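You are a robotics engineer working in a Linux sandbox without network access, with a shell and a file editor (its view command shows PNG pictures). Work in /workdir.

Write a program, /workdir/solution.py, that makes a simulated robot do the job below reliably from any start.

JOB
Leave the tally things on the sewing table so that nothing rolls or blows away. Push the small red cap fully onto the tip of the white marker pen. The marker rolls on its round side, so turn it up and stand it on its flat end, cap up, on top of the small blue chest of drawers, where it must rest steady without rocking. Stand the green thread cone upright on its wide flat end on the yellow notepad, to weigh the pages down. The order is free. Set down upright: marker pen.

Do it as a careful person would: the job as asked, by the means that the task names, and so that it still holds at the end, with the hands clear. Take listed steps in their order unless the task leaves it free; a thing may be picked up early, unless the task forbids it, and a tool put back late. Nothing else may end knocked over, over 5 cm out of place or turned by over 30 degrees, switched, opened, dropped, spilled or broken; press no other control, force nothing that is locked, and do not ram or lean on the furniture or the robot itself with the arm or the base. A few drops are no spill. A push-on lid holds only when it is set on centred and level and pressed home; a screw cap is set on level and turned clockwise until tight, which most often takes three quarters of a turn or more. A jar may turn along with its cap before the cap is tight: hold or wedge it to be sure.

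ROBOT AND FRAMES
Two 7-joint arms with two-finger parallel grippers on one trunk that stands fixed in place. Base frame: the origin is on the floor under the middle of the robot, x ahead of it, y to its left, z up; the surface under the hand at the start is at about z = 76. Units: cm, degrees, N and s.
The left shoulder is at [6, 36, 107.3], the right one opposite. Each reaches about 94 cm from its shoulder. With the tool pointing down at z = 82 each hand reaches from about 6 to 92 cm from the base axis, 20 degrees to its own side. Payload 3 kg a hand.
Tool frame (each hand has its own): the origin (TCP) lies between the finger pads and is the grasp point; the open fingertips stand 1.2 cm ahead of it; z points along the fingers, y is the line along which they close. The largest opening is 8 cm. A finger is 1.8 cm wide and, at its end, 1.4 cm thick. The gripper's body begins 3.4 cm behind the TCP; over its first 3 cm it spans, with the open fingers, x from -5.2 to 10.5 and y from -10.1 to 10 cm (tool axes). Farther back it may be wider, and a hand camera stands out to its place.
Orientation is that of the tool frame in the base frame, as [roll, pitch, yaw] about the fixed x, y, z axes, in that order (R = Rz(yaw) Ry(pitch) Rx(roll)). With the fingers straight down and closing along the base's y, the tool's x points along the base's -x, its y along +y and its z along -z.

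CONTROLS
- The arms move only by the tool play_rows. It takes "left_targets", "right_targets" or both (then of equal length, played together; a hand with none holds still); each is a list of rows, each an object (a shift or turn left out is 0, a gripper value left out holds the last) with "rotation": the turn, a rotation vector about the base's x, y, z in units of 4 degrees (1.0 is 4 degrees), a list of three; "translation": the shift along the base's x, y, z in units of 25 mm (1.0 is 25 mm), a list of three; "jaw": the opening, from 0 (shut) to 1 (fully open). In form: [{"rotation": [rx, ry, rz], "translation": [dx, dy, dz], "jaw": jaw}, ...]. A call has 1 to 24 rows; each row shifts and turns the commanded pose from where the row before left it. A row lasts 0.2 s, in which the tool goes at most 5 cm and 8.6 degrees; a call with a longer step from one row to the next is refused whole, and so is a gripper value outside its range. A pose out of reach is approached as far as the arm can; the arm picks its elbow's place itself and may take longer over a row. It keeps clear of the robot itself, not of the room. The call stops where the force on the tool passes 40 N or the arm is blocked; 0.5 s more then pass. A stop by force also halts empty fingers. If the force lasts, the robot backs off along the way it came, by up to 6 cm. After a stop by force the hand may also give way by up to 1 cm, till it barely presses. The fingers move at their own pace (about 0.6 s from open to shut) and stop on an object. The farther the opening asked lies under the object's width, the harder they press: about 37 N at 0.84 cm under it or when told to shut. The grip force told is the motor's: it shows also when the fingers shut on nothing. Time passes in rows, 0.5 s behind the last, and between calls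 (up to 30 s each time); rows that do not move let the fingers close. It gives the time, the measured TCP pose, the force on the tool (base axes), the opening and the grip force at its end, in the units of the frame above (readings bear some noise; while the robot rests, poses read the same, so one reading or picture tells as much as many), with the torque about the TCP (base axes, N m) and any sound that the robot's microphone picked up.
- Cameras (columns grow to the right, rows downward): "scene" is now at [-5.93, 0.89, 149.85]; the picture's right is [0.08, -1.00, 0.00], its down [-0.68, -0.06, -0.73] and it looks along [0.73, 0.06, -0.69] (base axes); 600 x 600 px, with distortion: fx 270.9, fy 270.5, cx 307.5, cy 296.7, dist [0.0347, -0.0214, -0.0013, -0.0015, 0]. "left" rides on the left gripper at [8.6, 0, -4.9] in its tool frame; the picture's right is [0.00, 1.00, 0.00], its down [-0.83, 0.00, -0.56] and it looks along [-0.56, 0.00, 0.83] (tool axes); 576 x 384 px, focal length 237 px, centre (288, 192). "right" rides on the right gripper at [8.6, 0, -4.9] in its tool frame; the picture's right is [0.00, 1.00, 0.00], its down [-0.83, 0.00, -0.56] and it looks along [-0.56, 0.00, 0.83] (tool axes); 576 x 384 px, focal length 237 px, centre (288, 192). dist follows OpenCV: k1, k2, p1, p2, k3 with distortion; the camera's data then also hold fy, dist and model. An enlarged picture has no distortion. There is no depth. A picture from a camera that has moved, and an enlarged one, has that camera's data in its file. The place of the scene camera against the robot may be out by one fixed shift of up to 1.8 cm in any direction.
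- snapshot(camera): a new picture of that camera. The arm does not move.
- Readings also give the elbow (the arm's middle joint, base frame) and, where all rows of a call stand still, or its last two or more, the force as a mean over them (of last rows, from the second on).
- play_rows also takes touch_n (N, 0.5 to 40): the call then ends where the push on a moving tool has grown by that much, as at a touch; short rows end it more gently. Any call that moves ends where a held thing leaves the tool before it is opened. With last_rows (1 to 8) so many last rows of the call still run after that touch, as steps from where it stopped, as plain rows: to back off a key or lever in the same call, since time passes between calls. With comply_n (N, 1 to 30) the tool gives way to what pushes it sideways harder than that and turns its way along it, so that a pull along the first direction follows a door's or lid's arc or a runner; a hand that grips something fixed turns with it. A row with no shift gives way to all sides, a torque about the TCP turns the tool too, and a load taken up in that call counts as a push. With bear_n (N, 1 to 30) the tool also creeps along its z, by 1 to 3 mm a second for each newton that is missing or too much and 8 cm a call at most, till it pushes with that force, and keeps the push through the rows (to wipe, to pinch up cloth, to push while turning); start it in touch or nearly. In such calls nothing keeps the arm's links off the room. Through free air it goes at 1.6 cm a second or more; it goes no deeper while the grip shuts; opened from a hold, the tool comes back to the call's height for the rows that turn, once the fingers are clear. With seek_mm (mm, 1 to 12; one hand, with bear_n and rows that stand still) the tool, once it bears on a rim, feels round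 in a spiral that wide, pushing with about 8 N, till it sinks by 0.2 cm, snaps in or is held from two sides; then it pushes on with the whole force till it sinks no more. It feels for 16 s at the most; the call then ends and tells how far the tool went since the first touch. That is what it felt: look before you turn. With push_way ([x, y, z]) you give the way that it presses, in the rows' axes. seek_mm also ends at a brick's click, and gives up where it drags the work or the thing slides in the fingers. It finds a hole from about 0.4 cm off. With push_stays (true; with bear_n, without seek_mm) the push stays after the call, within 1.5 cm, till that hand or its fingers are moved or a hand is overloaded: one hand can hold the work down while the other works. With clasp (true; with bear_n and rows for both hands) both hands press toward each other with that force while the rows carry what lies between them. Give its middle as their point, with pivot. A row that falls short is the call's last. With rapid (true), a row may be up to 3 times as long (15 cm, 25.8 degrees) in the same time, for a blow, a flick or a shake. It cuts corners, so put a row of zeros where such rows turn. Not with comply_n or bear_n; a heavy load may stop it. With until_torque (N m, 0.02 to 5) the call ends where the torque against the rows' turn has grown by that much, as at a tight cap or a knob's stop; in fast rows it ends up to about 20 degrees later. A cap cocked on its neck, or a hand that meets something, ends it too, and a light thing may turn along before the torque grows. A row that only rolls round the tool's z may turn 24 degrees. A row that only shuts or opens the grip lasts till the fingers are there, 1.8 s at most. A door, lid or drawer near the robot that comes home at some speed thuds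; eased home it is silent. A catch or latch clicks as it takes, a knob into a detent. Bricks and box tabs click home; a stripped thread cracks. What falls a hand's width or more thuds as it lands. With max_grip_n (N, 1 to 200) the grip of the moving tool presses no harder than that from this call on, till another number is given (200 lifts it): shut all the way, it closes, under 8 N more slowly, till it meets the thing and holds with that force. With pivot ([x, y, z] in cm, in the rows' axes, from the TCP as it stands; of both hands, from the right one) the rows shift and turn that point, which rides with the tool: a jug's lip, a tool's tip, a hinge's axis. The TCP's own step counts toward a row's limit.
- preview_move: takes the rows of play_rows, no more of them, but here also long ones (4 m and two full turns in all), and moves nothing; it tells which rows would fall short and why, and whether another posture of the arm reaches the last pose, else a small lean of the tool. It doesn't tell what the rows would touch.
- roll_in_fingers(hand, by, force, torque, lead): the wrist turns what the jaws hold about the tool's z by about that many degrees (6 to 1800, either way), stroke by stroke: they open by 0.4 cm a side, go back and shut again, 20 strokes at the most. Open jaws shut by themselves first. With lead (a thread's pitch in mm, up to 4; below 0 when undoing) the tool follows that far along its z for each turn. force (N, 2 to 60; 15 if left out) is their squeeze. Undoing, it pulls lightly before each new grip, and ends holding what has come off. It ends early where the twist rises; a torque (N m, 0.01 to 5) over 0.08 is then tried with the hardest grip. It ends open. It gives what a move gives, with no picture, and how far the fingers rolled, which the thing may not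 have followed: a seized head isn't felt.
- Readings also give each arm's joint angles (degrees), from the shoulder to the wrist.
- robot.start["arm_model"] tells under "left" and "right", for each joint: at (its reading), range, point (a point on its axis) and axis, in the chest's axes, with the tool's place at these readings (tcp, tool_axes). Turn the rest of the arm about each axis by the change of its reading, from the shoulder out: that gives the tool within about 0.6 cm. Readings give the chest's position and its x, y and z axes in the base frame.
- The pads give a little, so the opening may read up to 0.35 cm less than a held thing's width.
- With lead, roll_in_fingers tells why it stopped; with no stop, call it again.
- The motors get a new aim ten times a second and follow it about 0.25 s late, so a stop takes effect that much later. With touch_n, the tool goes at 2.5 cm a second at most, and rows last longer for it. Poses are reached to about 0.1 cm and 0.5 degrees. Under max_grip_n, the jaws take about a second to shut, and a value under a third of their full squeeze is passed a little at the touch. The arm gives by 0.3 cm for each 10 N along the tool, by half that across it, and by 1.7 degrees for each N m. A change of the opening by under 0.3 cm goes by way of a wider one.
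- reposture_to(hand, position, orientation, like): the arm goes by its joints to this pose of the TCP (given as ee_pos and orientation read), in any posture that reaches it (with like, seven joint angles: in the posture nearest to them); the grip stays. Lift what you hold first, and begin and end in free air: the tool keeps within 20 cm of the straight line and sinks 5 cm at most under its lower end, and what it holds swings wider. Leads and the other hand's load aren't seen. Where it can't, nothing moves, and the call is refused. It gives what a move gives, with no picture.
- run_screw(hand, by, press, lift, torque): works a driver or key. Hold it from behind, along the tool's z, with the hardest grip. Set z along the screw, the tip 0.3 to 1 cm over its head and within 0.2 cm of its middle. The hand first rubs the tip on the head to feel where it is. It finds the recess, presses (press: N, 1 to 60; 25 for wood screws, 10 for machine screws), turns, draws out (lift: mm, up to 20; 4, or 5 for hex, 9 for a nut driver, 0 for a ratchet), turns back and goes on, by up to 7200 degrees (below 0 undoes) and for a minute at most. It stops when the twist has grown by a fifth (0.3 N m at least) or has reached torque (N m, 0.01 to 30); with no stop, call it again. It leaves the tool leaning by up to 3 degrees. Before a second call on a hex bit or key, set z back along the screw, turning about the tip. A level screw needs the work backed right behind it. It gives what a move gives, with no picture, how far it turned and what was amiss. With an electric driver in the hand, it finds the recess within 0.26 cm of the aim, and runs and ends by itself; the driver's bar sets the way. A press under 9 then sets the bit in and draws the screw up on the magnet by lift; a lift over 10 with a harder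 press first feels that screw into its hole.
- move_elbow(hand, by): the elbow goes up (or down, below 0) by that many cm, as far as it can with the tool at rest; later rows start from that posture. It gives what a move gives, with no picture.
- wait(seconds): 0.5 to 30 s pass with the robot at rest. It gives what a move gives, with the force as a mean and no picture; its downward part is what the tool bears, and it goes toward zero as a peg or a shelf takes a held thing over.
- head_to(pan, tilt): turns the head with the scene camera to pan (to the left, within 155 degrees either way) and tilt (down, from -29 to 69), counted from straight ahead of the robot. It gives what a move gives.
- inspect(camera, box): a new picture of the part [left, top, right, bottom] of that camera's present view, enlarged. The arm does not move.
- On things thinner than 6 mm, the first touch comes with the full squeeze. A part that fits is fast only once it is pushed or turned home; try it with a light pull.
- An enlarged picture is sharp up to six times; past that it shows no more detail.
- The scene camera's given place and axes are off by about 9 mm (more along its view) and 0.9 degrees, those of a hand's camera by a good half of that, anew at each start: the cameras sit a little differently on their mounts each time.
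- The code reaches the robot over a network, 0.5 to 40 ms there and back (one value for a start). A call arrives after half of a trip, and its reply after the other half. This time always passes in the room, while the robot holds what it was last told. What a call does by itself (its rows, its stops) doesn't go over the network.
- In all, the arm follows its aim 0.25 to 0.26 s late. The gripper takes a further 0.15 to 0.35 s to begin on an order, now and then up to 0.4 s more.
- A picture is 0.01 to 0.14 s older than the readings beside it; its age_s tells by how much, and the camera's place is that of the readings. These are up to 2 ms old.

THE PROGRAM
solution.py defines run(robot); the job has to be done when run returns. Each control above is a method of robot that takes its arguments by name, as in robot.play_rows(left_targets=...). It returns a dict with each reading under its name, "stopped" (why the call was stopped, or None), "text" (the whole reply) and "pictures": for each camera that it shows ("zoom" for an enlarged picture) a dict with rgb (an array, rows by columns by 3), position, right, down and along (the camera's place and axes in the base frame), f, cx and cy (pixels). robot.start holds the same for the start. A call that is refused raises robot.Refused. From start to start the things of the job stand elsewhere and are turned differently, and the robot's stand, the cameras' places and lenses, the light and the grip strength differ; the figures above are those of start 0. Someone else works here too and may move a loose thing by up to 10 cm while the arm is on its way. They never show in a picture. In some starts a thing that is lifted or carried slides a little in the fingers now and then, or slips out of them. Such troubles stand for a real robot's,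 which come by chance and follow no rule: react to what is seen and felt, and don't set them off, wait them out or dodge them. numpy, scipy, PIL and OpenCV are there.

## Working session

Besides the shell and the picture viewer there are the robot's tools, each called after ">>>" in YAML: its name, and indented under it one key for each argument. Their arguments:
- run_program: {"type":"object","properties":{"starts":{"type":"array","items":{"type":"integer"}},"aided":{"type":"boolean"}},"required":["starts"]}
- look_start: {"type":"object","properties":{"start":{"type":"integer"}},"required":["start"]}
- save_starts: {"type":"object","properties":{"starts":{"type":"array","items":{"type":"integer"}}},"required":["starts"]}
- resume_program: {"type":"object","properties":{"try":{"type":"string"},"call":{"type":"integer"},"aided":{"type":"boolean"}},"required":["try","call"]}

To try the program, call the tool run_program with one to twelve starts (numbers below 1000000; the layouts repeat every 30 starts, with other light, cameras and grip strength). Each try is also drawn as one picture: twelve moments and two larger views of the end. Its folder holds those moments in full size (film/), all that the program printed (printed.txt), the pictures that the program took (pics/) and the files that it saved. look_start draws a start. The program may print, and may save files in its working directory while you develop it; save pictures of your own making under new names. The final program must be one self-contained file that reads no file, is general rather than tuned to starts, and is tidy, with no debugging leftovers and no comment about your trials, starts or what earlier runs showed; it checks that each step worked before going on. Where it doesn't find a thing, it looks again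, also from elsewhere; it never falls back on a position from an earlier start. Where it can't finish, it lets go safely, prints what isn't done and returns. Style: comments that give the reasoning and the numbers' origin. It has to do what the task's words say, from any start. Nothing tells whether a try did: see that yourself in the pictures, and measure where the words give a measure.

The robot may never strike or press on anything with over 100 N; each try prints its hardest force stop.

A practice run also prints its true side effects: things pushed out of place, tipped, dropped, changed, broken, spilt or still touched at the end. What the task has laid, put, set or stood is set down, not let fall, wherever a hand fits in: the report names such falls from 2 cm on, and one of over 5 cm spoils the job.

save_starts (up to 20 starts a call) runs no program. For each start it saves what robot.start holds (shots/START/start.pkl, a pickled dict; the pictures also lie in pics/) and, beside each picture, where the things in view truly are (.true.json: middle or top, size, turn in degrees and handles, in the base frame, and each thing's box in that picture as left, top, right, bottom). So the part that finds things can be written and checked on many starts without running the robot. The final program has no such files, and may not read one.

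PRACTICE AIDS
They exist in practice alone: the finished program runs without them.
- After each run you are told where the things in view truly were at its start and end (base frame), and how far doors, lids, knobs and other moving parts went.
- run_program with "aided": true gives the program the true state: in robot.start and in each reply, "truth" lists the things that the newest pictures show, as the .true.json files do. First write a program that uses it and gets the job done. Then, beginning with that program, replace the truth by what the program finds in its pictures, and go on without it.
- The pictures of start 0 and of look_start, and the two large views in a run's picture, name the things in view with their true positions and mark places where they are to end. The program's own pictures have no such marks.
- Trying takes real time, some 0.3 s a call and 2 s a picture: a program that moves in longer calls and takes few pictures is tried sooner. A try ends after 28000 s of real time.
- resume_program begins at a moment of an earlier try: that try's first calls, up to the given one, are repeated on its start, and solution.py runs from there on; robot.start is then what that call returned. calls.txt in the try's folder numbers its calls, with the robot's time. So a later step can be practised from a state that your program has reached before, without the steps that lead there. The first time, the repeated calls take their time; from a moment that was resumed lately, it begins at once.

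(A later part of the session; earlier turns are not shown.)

View /workdir/pics/show.png

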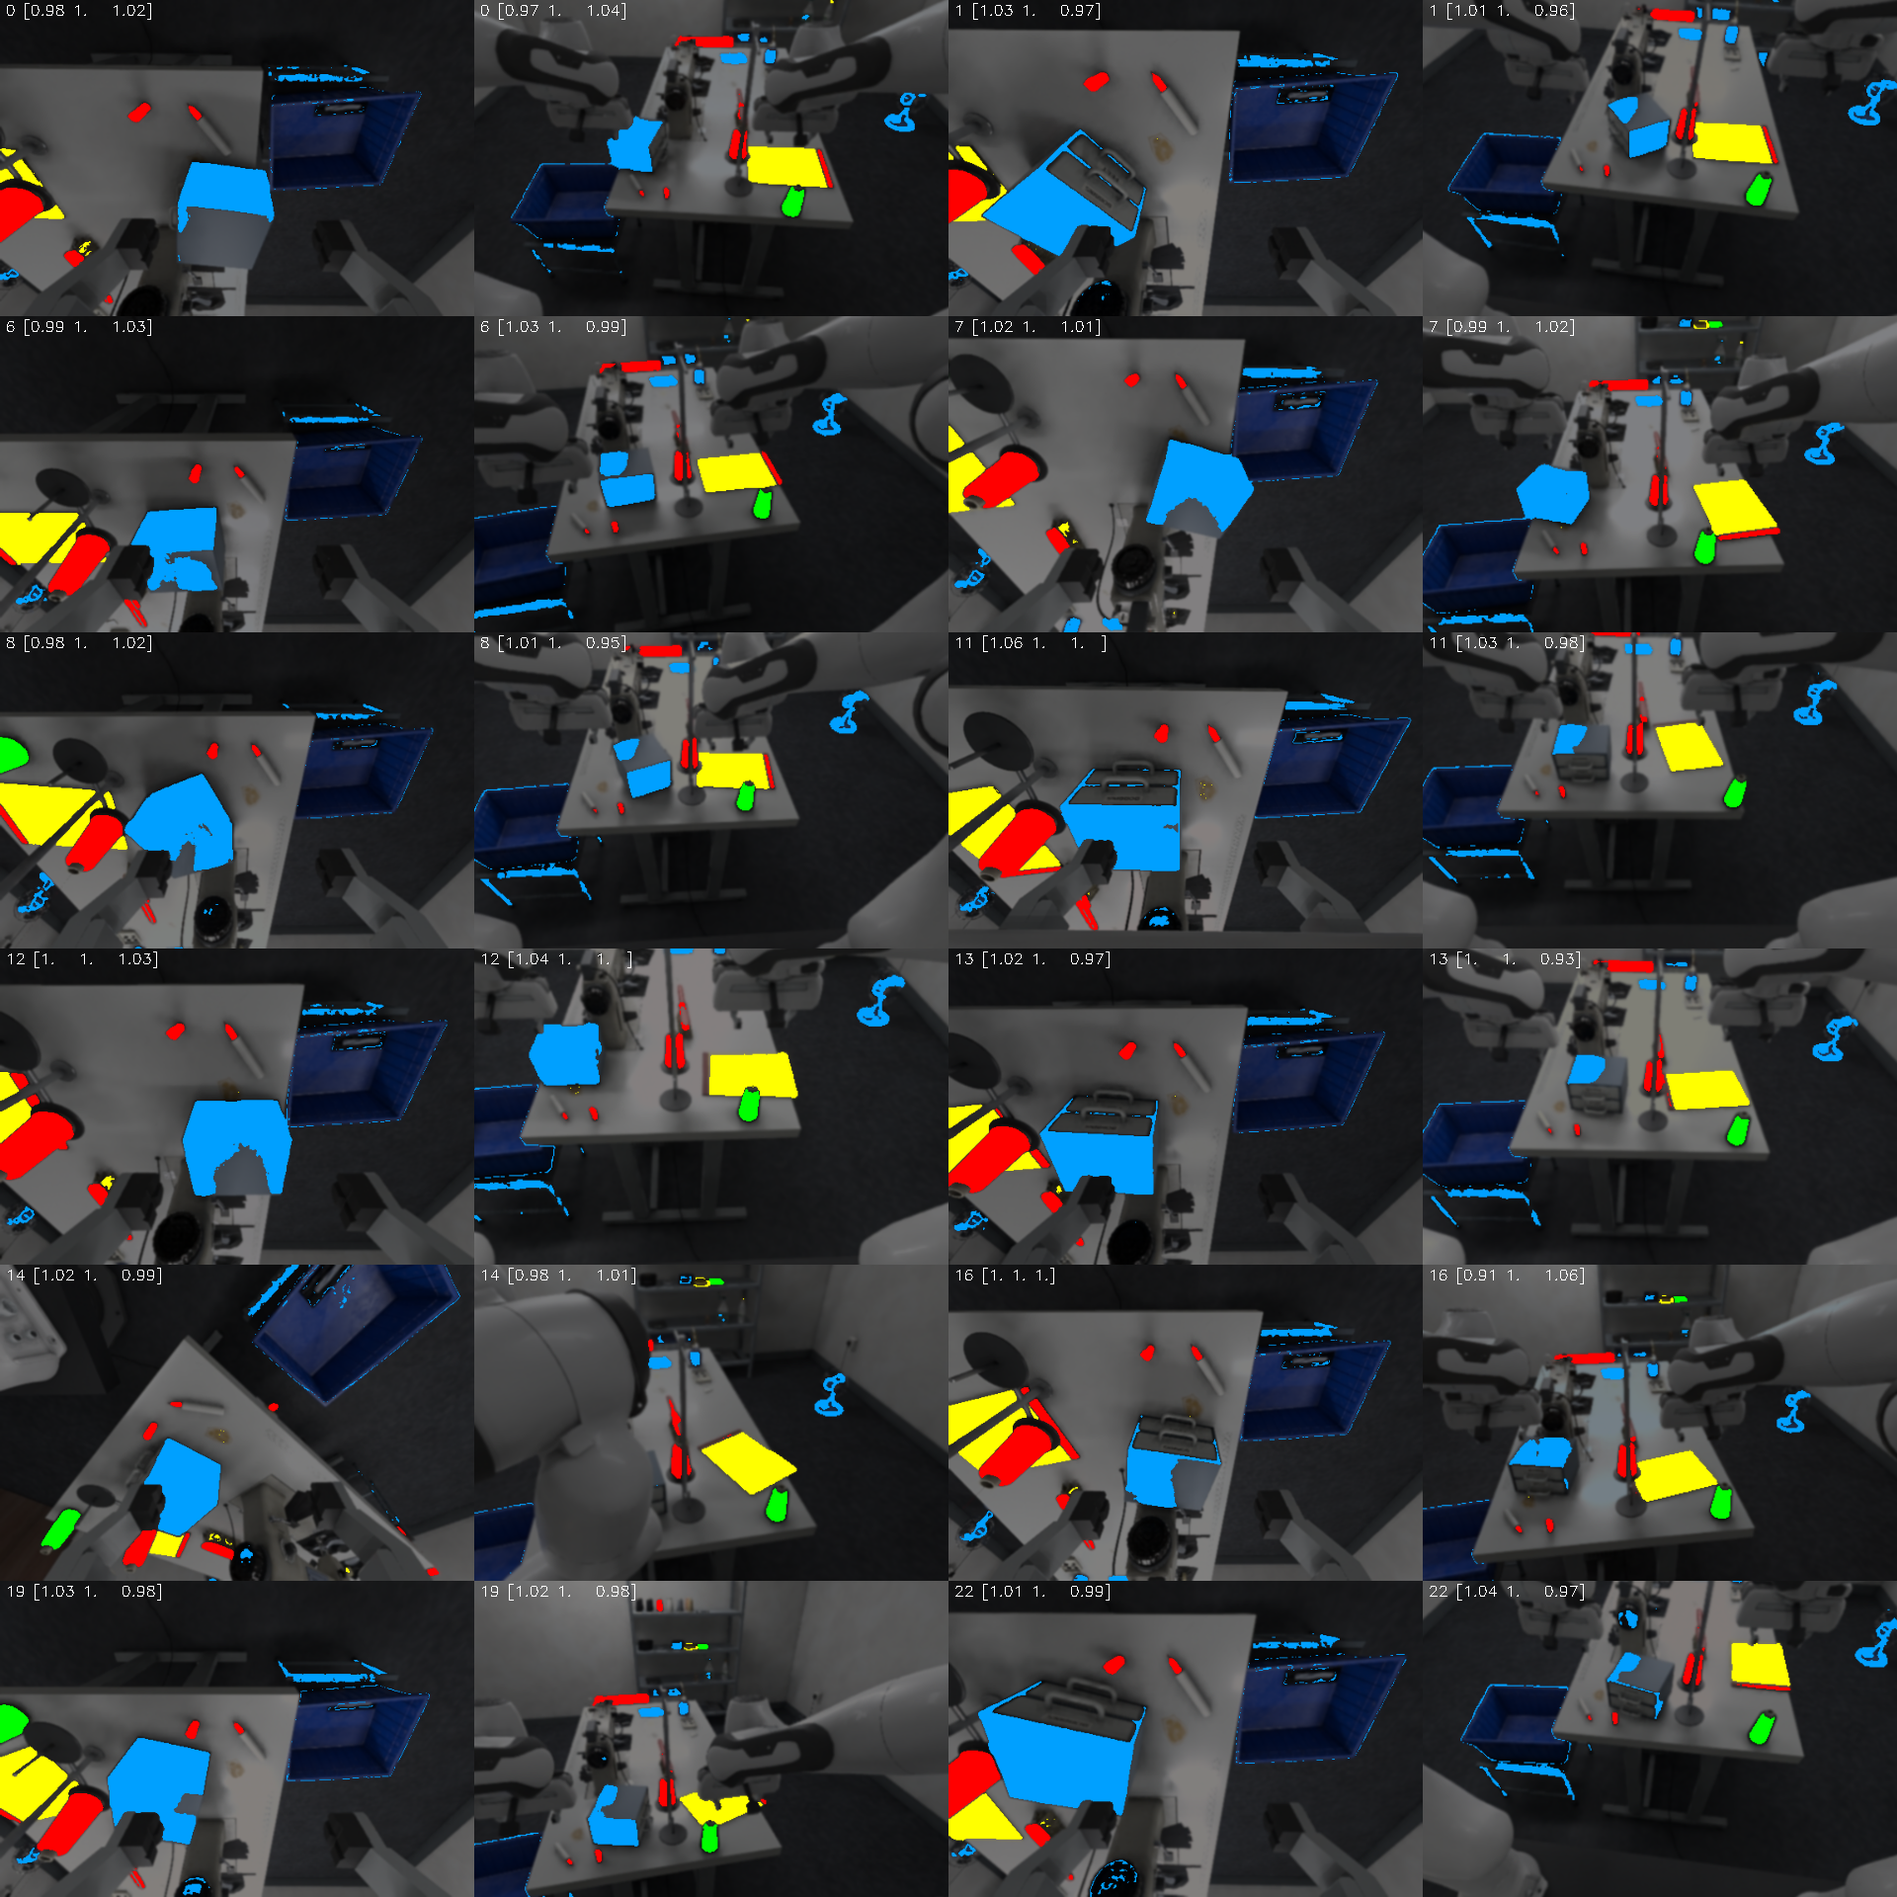

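```bash
cd /workdir; ls -la; ls runs data; cat lib0.py; cat solution.py
```

```text
total 76
drwxr-xr-x  7 agent agent 4096 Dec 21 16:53 .
drwxr-xr-x 22 root  root  4096 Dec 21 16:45 ..
-rw-r--r--  1 agent agent 3360 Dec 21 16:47 ba.py
drwxr-xr-x  2 agent agent 4096 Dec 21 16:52 data
-rw-r--r--  1 agent agent 3296 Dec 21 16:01 exp_mouth.py
-rw-r--r--  1 agent agent 1389 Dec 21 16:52 ikt.py
-rw-r--r--  1 agent agent 2730 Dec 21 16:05 lib0.py
-rw-r--r--  1 agent agent  698 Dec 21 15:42 mont.py
-rw-r--r--  1 agent agent 1151 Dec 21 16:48 over.py
drwxr-xr-x  2 agent agent 4096 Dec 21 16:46 pics
drwxr-xr-x 12 agent agent 4096 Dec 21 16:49 runs
drwxr-xr-x 42 agent agent 4096 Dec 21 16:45 shots
-rw-r--r--  1 agent agent  528 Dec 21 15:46 show.py
-rw-r--r--  1 agent agent 4201 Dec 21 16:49 solution.py
drwxr-xr-x  3 agent agent 4096 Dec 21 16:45 start0
-rw-r--r--  1 agent agent 1122 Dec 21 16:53 stats.py
-rw-r--r--  1 agent agent  614 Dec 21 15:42 tab.py
-rw-r--r--  1 agent agent 2203 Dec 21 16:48 tri.py
data:
arm0.pkl
calib0.pkl
ik.pkl
x_cam.npy
x_ee.npy

runs:
003_start14
004_start0
005_start0
006_start0
007_start0
008_start0
009_start0
010_start0
011_start0
012_start0
import numpy as np, cv2, pickle
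from scipy.spatial.transform import Rotation as Rot
Z=np.array([0,0,1.])
def unit(v): v=np.asarray(v,float); return v/np.linalg.norm(v)
def frame(z,x):
    z=unit(z); x=unit(np.asarray(x,float)-z*np.dot(x,z)); return np.column_stack([x,np.cross(z,x),z])
def hd(a): return np.array([np.cos(np.radians(a)),np.sin(np.radians(a)),0])
class B:
    def __init__(s,robot): s.r=robot; s.last=robot.start; s.log=[]; s.cmd={}; s.quiet=False
    def pose(s,h): return np.array(s.last[h+'_ee_pos']),Rot.from_euler('xyz',s.last[h+'_orientation'],degrees=True).as_matrix()
    def call(s,name,**k):
        r=getattr(s.r,name)(**k)
        if 'left_ee_pos' in r: s.last=r
        return r
    def move(s,h,p=None,R=None,jaw=None,step=4.,turn=7.,still=0,**k):
        p0,R0=s.cmd.get(h) or s.pose(h)
        p=p0 if p is None else np.asarray(p,float); R=R0 if R is None else R
        rv=np.degrees(Rot.from_matrix(R@R0.T).as_rotvec())
        n=int(max(1,np.ceil(np.linalg.norm(p-p0)/step),np.ceil(np.linalg.norm(rv)/turn)))
        row={'translation':list((p-p0)/n/2.5),'rotation':list(rv/n/4)}
        if jaw is not None: row['jaw']=jaw
        rows=[dict(row) for _ in range(n)]+[{'translation':[0,0,0]} for _ in range(still)]
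        for i in range(0,len(rows),24):
            r=s.call('play_rows',**{h+'_targets':rows[i:i+24]},**k)
            if r['stopped']: break
        p1,R1=s.pose(h)
        s.cmd[h]=(p1,R1) if r['stopped'] else (p,R)
        if not s.quiet: print(h,'t',r['time'],'to',np.round(p,2),'err',np.round(p1-p,2),'rot %.2f'%np.degrees(Rot.from_matrix(R1@R.T).magnitude()),'F',r[h+'_force'],'open',r[h+'_opening'],r[h+'_grip_force'],'q',r[h+'_joint angles'],r['stopped'])
        return r
    def path(s,h,poses,**k):
        p0,R0=s.cmd[h]; rows=[]
        for p,R in poses:
            rows.append({'translation':list((p-p0)/2.5),'rotation':list(np.degrees(Rot.from_matrix(R@R0.T).as_rotvec())/4)}); p0,R0=p,R
        r=s.call('play_rows',**{h+'_targets':rows},**k)
        s.cmd[h]=s.pose(h) if r['stopped'] else (p0,R0)
        return r
    def snap(s,c,box=None):
        r=s.call('snapshot',camera=c) if box is None else s.call('inspect',camera=c,box=[int(b) for b in box])
        pic=r['pictures'][c if box is None else 'zoom']; s.log.append((c,pic,dict((k,v) for k,v in s.last.items() if k!='pictures'),r.get('truth')))
        return pic
    def save(s): pickle.dump(s.log,open('log.pkl','wb'))
def proj(pic,P):
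    d=np.asarray(P,float)-pic['position']; z=d@pic['along']
    return np.stack([pic['cx']+pic['f']*(d@pic['right'])/z,pic['cy']+pic['f']*(d@pic['down'])/z],-1)
def boxat(pic,P,h):
    u,v=proj(pic,P); return [max(0,u-h*1.5),max(0,v-h),min(576,u+h*1.5),min(384,v+h)]
import numpy as np, cv2, pickle
from scipy.spatial.transform import Rotation as Rot
Z=np.array([0,0,1.])
def unit(v): v=np.asarray(v,float); return v/np.linalg.norm(v)
def frame(z,x):
    z=unit(z); x=unit(np.asarray(x,float)-z*np.dot(x,z)); return np.column_stack([x,np.cross(z,x),z])
def hd(a): return np.array([np.cos(np.radians(a)),np.sin(np.radians(a)),0])
class B:
    def __init__(s,robot): s.r=robot; s.last=robot.start; s.log=[]; s.cmd={}; s.quiet=False
    def pose(s,h): return np.array(s.last[h+'_ee_pos']),Rot.from_euler('xyz',s.last[h+'_orientation'],degrees=True).as_matrix()
    def call(s,name,**k):
        r=getattr(s.r,name)(**k)
        if 'left_ee_pos' in r: s.last=r
        return r
    def move(s,h,p=None,R=None,jaw=None,step=4.,turn=7.,still=0,**k):
        p0,R0=s.cmd.get(h) or s.pose(h)
        p=p0 if p is None else np.asarray(p,float); R=R0 if R is None else R
        rv=np.degrees(Rot.from_matrix(R@R0.T).as_rotvec())
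        n=int(max(1,np.ceil(np.linalg.norm(p-p0)/step),np.ceil(np.linalg.norm(rv)/turn)))
        row={'translation':list((p-p0)/n/2.5),'rotation':list(rv/n/4)}
        if jaw is not None: row['jaw']=jaw
        rows=[dict(row) for _ in range(n)]+[{'translation':[0,0,0]} for _ in range(still)]
        for i in range(0,len(rows),24):
            r=s.call('play_rows',**{h+'_targets':rows[i:i+24]},**k)
            if r['stopped']: break
        p1,R1=s.pose(h)
        s.cmd[h]=(p1,R1) if r['stopped'] else (p,R)
        if not s.quiet: print(h,'t',r['time'],'to',np.round(p,2),'err',np.round(p1-p,2),'rot %.2f'%np.degrees(Rot.from_matrix(R1@R.T).magnitude()),'F',r[h+'_force'],'open',r[h+'_opening'],r[h+'_grip_force'],'q',r[h+'_joint angles'],r['stopped'])
        return r
    def path(s,h,poses,**k):
        p0,R0=s.cmd[h]; rows=[]
        for p,R in poses:
            rows.append({'translation':list((p-p0)/2.5),'rotation':list(np.degrees(Rot.from_matrix(R@R0.T).as_rotvec())/4)}); p0,R0=p,R
        r=s.call('play_rows',**{h+'_targets':rows},**k)
        s.cmd[h]=s.pose(h) if r['stopped'] else (p0,R0)
        return r
    def snap(s,c,box=None):
        r=s.call('snapshot',camera=c) if box is None else s.call('inspect',camera=c,box=[int(b) for b in box])
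        pic=r['pictures'][c if box is None else 'zoom']; s.log.append((c,pic,dict((k,v) for k,v in s.last.items() if k!='pictures'),r.get('truth')))
        return pic
    def save(s): pickle.dump(s.log,open('log.pkl','wb'))
def proj(pic,P):
    d=np.asarray(P,float)-pic['position']; z=d@pic['along']
    return np.stack([pic['cx']+pic['f']*(d@pic['right'])/z,pic['cy']+pic['f']*(d@pic['down'])/z],-1)
def boxat(pic,P,h):
    u,v=proj(pic,P); return [max(0,u-h*1.5),max(0,v-h),min(576,u+h*1.5),min(384,v+h)]
R0=np.diag([-1.,1,-1])
def ori(psi,t): return Rot.from_euler('ZXY',[psi,0,t],degrees=True).as_matrix()@R0
def run(robot):
    b=B(robot); b.quiet=True; out=[]
    seq={'left':[(58,25,95,0,0),(60,25,90,34,-12),(60,25,90,-70,30),(60,28,92,-160,78),(62,28,98,-180,78),(58,22,98,-90,0),(58,15,92,-90,-25),(58,15,92,-90,-25),(60,26,96,-170,20),(76,20,104,-190,25),(78,20,104,-20,-25),(55,30,104,0,0),(45,60,95,-60,0),(40,62,95,-200,70),(50,40,104,-100,0)],
     'right':[(55,-28,98,0,0),(58,-30,96,60,-20),(58,-30,96,170,40),(85,-30,95,180,40),(90,-32,92,180,45),(80,-32,96,0,-35),(56,-32,98,0,-35),(56,-32,100,90,30),(50,-35,104,0,0)]}
    for h in seq:
        cur=np.r_[b.pose(h)[0],0,0]; b.cmd[h]=b.pose(h)
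        for g in seq[h]:
            g=np.array(g,float); n=int(max(3,np.ceil(np.linalg.norm(g[:3]-cur[:3])/3),np.ceil(np.hypot(*(g-cur)[3:])/7)))
            q0=b.last[h+'_joint angles']
            P=[cur+(g-cur)*i/n for i in range(1,n+1)]
            for i in range(0,n,24): r=b.path(h,[(p[:3],ori(*p[3:])) for p in P[i:i+24]])
            out.append((h,cur,g,n,q0,r[h+'_joint angles'],r[h+'_elbow'],r[h+'_ee_pos'],r[h+'_orientation']))
            print(h,g,r['time'],r[h+'_joint angles'],np.round(b.pose(h)[0]-g[:3],2),r['stopped'],[k for k in r if 'reach' in k])
            cur=g
            if h=='left' and g[3] in(-160,-190): b.snap('scene',[100,150,400,450]); b.snap('right')
    pickle.dump((robot.start['arm_model'],out),open('ik.pkl','wb')); b.save()
```

```bash
cd /workdir; cat ba.py; cat ikt.py; cat show.py; cat mont.py; cat stats.py; cat tab.py; cat over.py
```

```text
import numpy as np, cv2, pickle
from scipy.spatial.transform import Rotation as Rot
from scipy.optimize import least_squares
log=pickle.load(open('data/calib0.pkl','rb'))
CP=np.array([8.6,0,-4.9]); a=np.arcsin(0.563)
CR=np.array([[0,1,0],[-np.cos(a),0,-np.sin(a)],[-np.sin(a),0,np.cos(a)]]).T
def ring(prof,n=48):
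    t=np.arange(n)*2*np.pi/n
    return np.vstack([np.c_[r*np.cos(t),r*np.sin(t),np.full(n,z)] for z,r in prof])
def box(lo,hi): return np.array([[x,y,z] for x in(lo[0],hi[0]) for y in(lo[1],hi[1]) for z in(lo[2],hi[2])])
def edges(rgb):
    im=cv2.GaussianBlur(rgb.astype(np.float32),(0,0),0.8)
    d=im[...,0]-(im[...,1]+im[...,2])/2
    coarse=((d>0.3*im[...,0])&(d>12)).astype(np.uint8)
    near=cv2.dilate(coarse,np.ones((5,5)))>0
    g=d-0.5*cv2.dilate(d,np.ones((7,7)))
    g=np.where(cv2.erode(coarse,np.ones((5,5)))>0,np.abs(g)+1e-3,np.where(near,g,-np.abs(g)-1e-3))
    out=[]
    for ax in(0,1):
        A,B=(g[:-1],g[1:]) if ax==0 else (g[:,:-1],g[:,1:])
        r,c=np.nonzero((A>0)!=(B>0)); f=A[r,c]/(A[r,c]-B[r,c])
        out.append(np.c_[c+.5+(f if ax else 0),r+.5+(0 if ax else f)])
    return np.vstack(out)
def cam(i,he,use='ee'):
    h,p,d,_=log[i]
    if use=='ee':
        R=Rot.from_euler('xyz',d[h+'_orientation'],degrees=True).as_matrix(); P=np.array(d[h+'_ee_pos'])
    else:
        R=np.c_[p['right'],p['down'],p['along']]@CR.T; P=p['position']-R@CP
    return P+R@(CP+he[:3]),R@Rot.from_rotvec(np.radians(he[3:6])).as_matrix()@CR,p['f'],p['cx'],p['cy']
def proj(c,X):
    q=(X-c[0])@c[1]; return q[:,:2]/q[:,2:]*c[2]+[c[3],c[4]]
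def sd(c,parts,pts):
    out=[]
    for X in parts:
        u=proj(c,X); H=u[cv2.convexHull(u.astype(np.float32),returnPoints=False)[:,0]]
        e=np.roll(H,-1,0)-H; n=np.c_[e[:,1],-e[:,0]]/np.maximum(np.linalg.norm(e,axis=1,keepdims=True),1e-9)
        out.append((pts@n.T-(n*H).sum(1)).max(1))
    return np.min(out,0)
def models(x):
    cx,cy,z0,ang,r,h,ch,cr,c0,c1,cw,co=x[6:18]
    R=Rot.from_euler('z',ang,degrees=True).as_matrix()
    cap=[P@R.T+[cx,cy,z0] for P in (ring([(0,r),(h-ch,r),(h,r-cr)]),box((r-.05,-cw,c0),(co,cw,c1)))]
    px,py,pz,yaw,nr,n0,n1,n2,r2,nb,n3=x[18:29]
    R=Rot.from_euler('ZY',[yaw,90],degrees=True).as_matrix()
    pen=[P@R.T+[px,py,pz] for P in (ring([(n0,nr),(n1,nr),(n2,r2)]),ring([(n2,nb),(n3,nb),(12.2,0.01)]))]
    return cap,pen
x0=np.r_[np.zeros(6),58,15,76,-90,.9,4.7,.25,.15,.7,4.3,.18,1.3, 61.9+6.1*.829,25.9+6.1*.559,76.9,214,.58,8.7,10.7,11.25,.28,.19,11.85]
if __name__=='__main__':
  for use in('ee','cam'):
    obs=[]
    for i in range(22):
        pts=edges(log[i][1]['rgb'])
        for k in(0,1):
            c=cam(i,x0,use); d=sd(c,models(x0)[k],pts); q=pts[np.abs(d)<35]
            if len(q)>150 and i%2==k: obs.append((i,k,q[::max(1,len(q)//200)]))
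    def res(x):
        m=models(x); return np.concatenate([sd(cam(i,x,use),m[k],q) for i,k,q in obs]+[x[:3]/.4,x[3:6]/.4])
    x=x0
    for fs in(8,1.5):
        x=least_squares(res,x,loss='cauchy',f_scale=fs,x_scale=np.r_[[.1]*3,[.5]*3,.1,.1,.1,5,[.1]*11,1,[.1]*7],max_nfev=30).x
    np.set_printoptions(precision=3,suppress=True,linewidth=150)
    print(use,len(obs),'he',x[:6],'\ncap',x[6:18],'\npen',x[18:],np.median(np.abs(res(x))))
    m=models(x); print([round(float(np.median(np.abs(sd(cam(i,x,use),m[k],q)))),1) for i,k,q in obs])
    np.save(f'data/x_{use}.npy',x)
import numpy as np,pickle
from scipy.spatial.transform import Rotation as Rot
np.set_printoptions(precision=0,suppress=True,linewidth=170)
am,out=pickle.load(open('data/ik.pkl','rb'))
R0=np.diag([-1.,1,-1])
def ori(psi,t): return Rot.from_euler('ZXY',[psi,0,t],degrees=True).as_matrix()@R0
def fk(m,q):
    R=np.eye(3);T=np.array([0,0,107.3]);P=[];A=[]
    for j in range(7):
        p=np.array(m['point'][j]);a=np.array(m['axis'][j])
        P.append(R@p+T);A.append(R@a)
        Q=Rot.from_rotvec(a*np.radians(q[j]-m['at'][j])).as_matrix()
        T=T+R@(p-Q@p);R=R@Q
    return R@m['tcp']+T,R@np.array(m['tool_axes']).T,np.array(P),np.array(A)
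def step(m,q,p,R,k):
    for it in range(3):
        x,Q,P,A=fk(m,q)
        J=np.vstack([np.cross(A,x-P).T/30,A.T]); e=np.r_[(p-x)/30,Rot.from_matrix(R@Q.T).as_rotvec()]
        Jp=J.T@np.linalg.inv(J@J.T+1e-4*np.eye(6))
        dq=np.degrees(Jp@e)
        if it==0: dq+=(np.eye(7)-Jp@J)@(k*(np.array([0,0,-q[2],0,0,0,0])))
        q=q+dq
    return q
for h,a,g,n,q0,q1,el,ee,o in out:
    m=am[h]; s=f'{h[0]} {g} real {np.array(q1)}'
    for k in(0,.1):
        q=np.array(q0); mn=99
        for i in range(1,n+1):
            p=a+(g-a)*i/n; q=step(m,q,p[:3],ori(*p[3:]),k); mn=min(mn,abs(q[5]))
        s+=f' | {q} d={np.linalg.norm(fk(m,q)[2][3]-fk(m,q1)[2][3]):.0f}'
    print(s,'q6min %.0f'%mn,'fk %.2f'%np.linalg.norm(fk(m,q1)[0]-ee))
import sys,pickle,cv2,numpy as np
from mont import mont
log=pickle.load(open(sys.argv[1]+'/log.pkl','rb'))
idx=[int(a) for a in sys.argv[3:]] or range(len(log))
ims=[]
for i in idx:
    im=log[i][1]['rgb'][:,:,::-1].copy()
    if im.shape[0]!=384:
        s=min(384/im.shape[0],576/im.shape[1]); im=cv2.resize(im,None,fx=s,fy=s); M=np.zeros((384,576,3),np.uint8); M[:im.shape[0],:im.shape[1]]=im; im=M
    cv2.putText(im,str(i),(5,20),0,0.7,(0,255,255),2); ims.append(im)
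cv2.imwrite('pics/show.png',mont(ims,int(sys.argv[2])))
import sys,pickle,numpy as np,cv2
def mont(ims,cols):
    h,w=ims[0].shape[:2]
    rows=(len(ims)+cols-1)//cols
    M=np.zeros((rows*h,cols*w,3),np.uint8)
    for i,im in enumerate(ims):
        M[i//cols*h:(i//cols+1)*h,i%cols*w:(i%cols+1)*w]=cv2.resize(im,(w,h))
    return M
if __name__=='__main__':
  for k in range(2):
    ims=[]
    for s in range(15*k,15*k+15):
        d=pickle.load(open(f'shots/{s}/start.pkl','rb'))
        im=d['pictures']['scene']['rgb'][160:400,130:490,::-1].copy()
        im=cv2.resize(im,None,fx=1.6,fy=1.6,interpolation=cv2.INTER_CUBIC)
        cv2.putText(im,str(s),(5,20),0,0.7,(0,255,255),2)
        ims.append(im)
    cv2.imwrite(f'pics/m{k}.png',mont(ims,3))
import numpy as np,cv2,pickle,json
from mont import mont
np.set_printoptions(precision=2,suppress=True,linewidth=170)
def wb(rgb):
    im=rgb.astype(np.float32); px=im[::4,::4].reshape(-1,3)
    px=px[(px.max(1)<245)&(px.min(1)>70)&(px.min(1)>0.7*px.max(1))]
    g=np.median(px[:,1:2]/px,0); return im*g,g
ims=[]
for s in [0,1,6,7,8,11,12,13,14,16,19,22,25,28]:
    d=pickle.load(open(f'shots/{s}/start.pkl','rb'))
    for c in ['left','scene']:
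        rgb=d['pictures'][c]['rgb']; im,g=wb(rgb); im=cv2.GaussianBlur(im,(0,0),1.0)
        R,G,B=im[...,0],im[...,1],im[...,2]
        out=(im[...,::-1]*0.5).clip(0,255).astype(np.uint8)
        slate=(B-R>0.2*B)&(G>0.62*B)&(G-R>0.09*B)&(B-R>7)
        out[slate]=(255,160,0)
        out[(R-np.maximum(G,B)>0.3*R)&(R-G>12)]=(0,0,255)
        out[(G-np.maximum(R,B)>0.2*G)&(G-R>7)]=(0,255,0)
        out[(np.minimum(R,G)-B>0.22*G)&(G>0.88*R)&(G>70)]=(0,255,255)
        if c=='scene': out=out[130:430,100:550]
        out=cv2.resize(out,(480,320)); cv2.putText(out,f'{s} {g}',(5,15),0,.5,(255,255,255))
        ims.append(out)
cv2.imwrite('pics/show.png',mont(ims,4)[:1920])
import json,pickle
for s in range(40):
    th={}
    for c in ['scene','left','right']:
        for t in json.load(open(f'shots/{s}/pics/000_{c}.true.json'))['things']:
            th[t['name']]=t
    d=pickle.load(open(f'shots/{s}/start.pkl','rb'))
    print(s,'L',d['left_ee_pos'],'R',d['right_ee_pos'],d['head pan, tilt'], d['chest position'])
    print('   ',' | '.join(f"{n.split()[-1] if 'cone' not in n else n[:5]} {th[n]['centre']} {th[n]['size']} y{th[n]['yaw']:.0f} t{th[n]['tilt']}" for n in ['marker pen','marker cap','small parts chest','green thread cone','tally pad','red thread cone'] if n in th))
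from tri import *
from mont import mont
def drawhull(im,c,X,col):
    q=(X-c[0])@c[1]
    if (q[:,2]<1).any(): return
    u=proj(c,X)-.5; H=cv2.convexHull(u.astype(np.float32)); cv2.polylines(im,[(H*16).astype(np.int32)],True,col,1,cv2.LINE_AA,4)
def line(im,c,a,b,col):
    X=np.linspace(a,b,60); q=(X-c[0])@c[1]; X=X[q[:,2]>2]
    if len(X)>1: cv2.polylines(im,[((proj(c,X)-.5)*16).astype(np.int32)],False,col,1,cv2.LINE_AA,4)
parts=[ring([(76,.8),(129,.8)])+[66.5,-9,0],ring([(82.5,4.6),(83,4.6)])+[59.5,-9,0],ring([(83,.4),(90,.4)])+[59.5,-9,0],box((57,-9.5,126),(77,-8.5,127)),
 box((87,8,76),(150,22,101)),box((92,10,101),(104,19,107)),box((99,-12,76),(120,-5,83)),
 ring([(.5,3.35),(10.3,2.4),(10.7,1.3)])+[73.5,-9,83],ring([(.5,3.35),(10.3,2.4),(10.7,1.3)])+[54.9,-26.2,76],ring([(10,1.2),(12,1.2)])+[54.9,-26.2,76]]
ims=[]
for i in (22,29,30,31,32,33,34,35,28):
    im=log[i][1]['rgb'][:,:,::-1].copy(); c=C(i)
    for X in parts: drawhull(im,c,X,(0,255,255))
    for a,b in [((52,35,76),(52,-45,76)),((52,35,76),(200,35,76)),((52,-45,76),(200,-45,76))]: line(im,c,a,b,(255,0,255))
    ims.append(im)
cv2.imwrite('pics/show.png',mont(ims,3))
```

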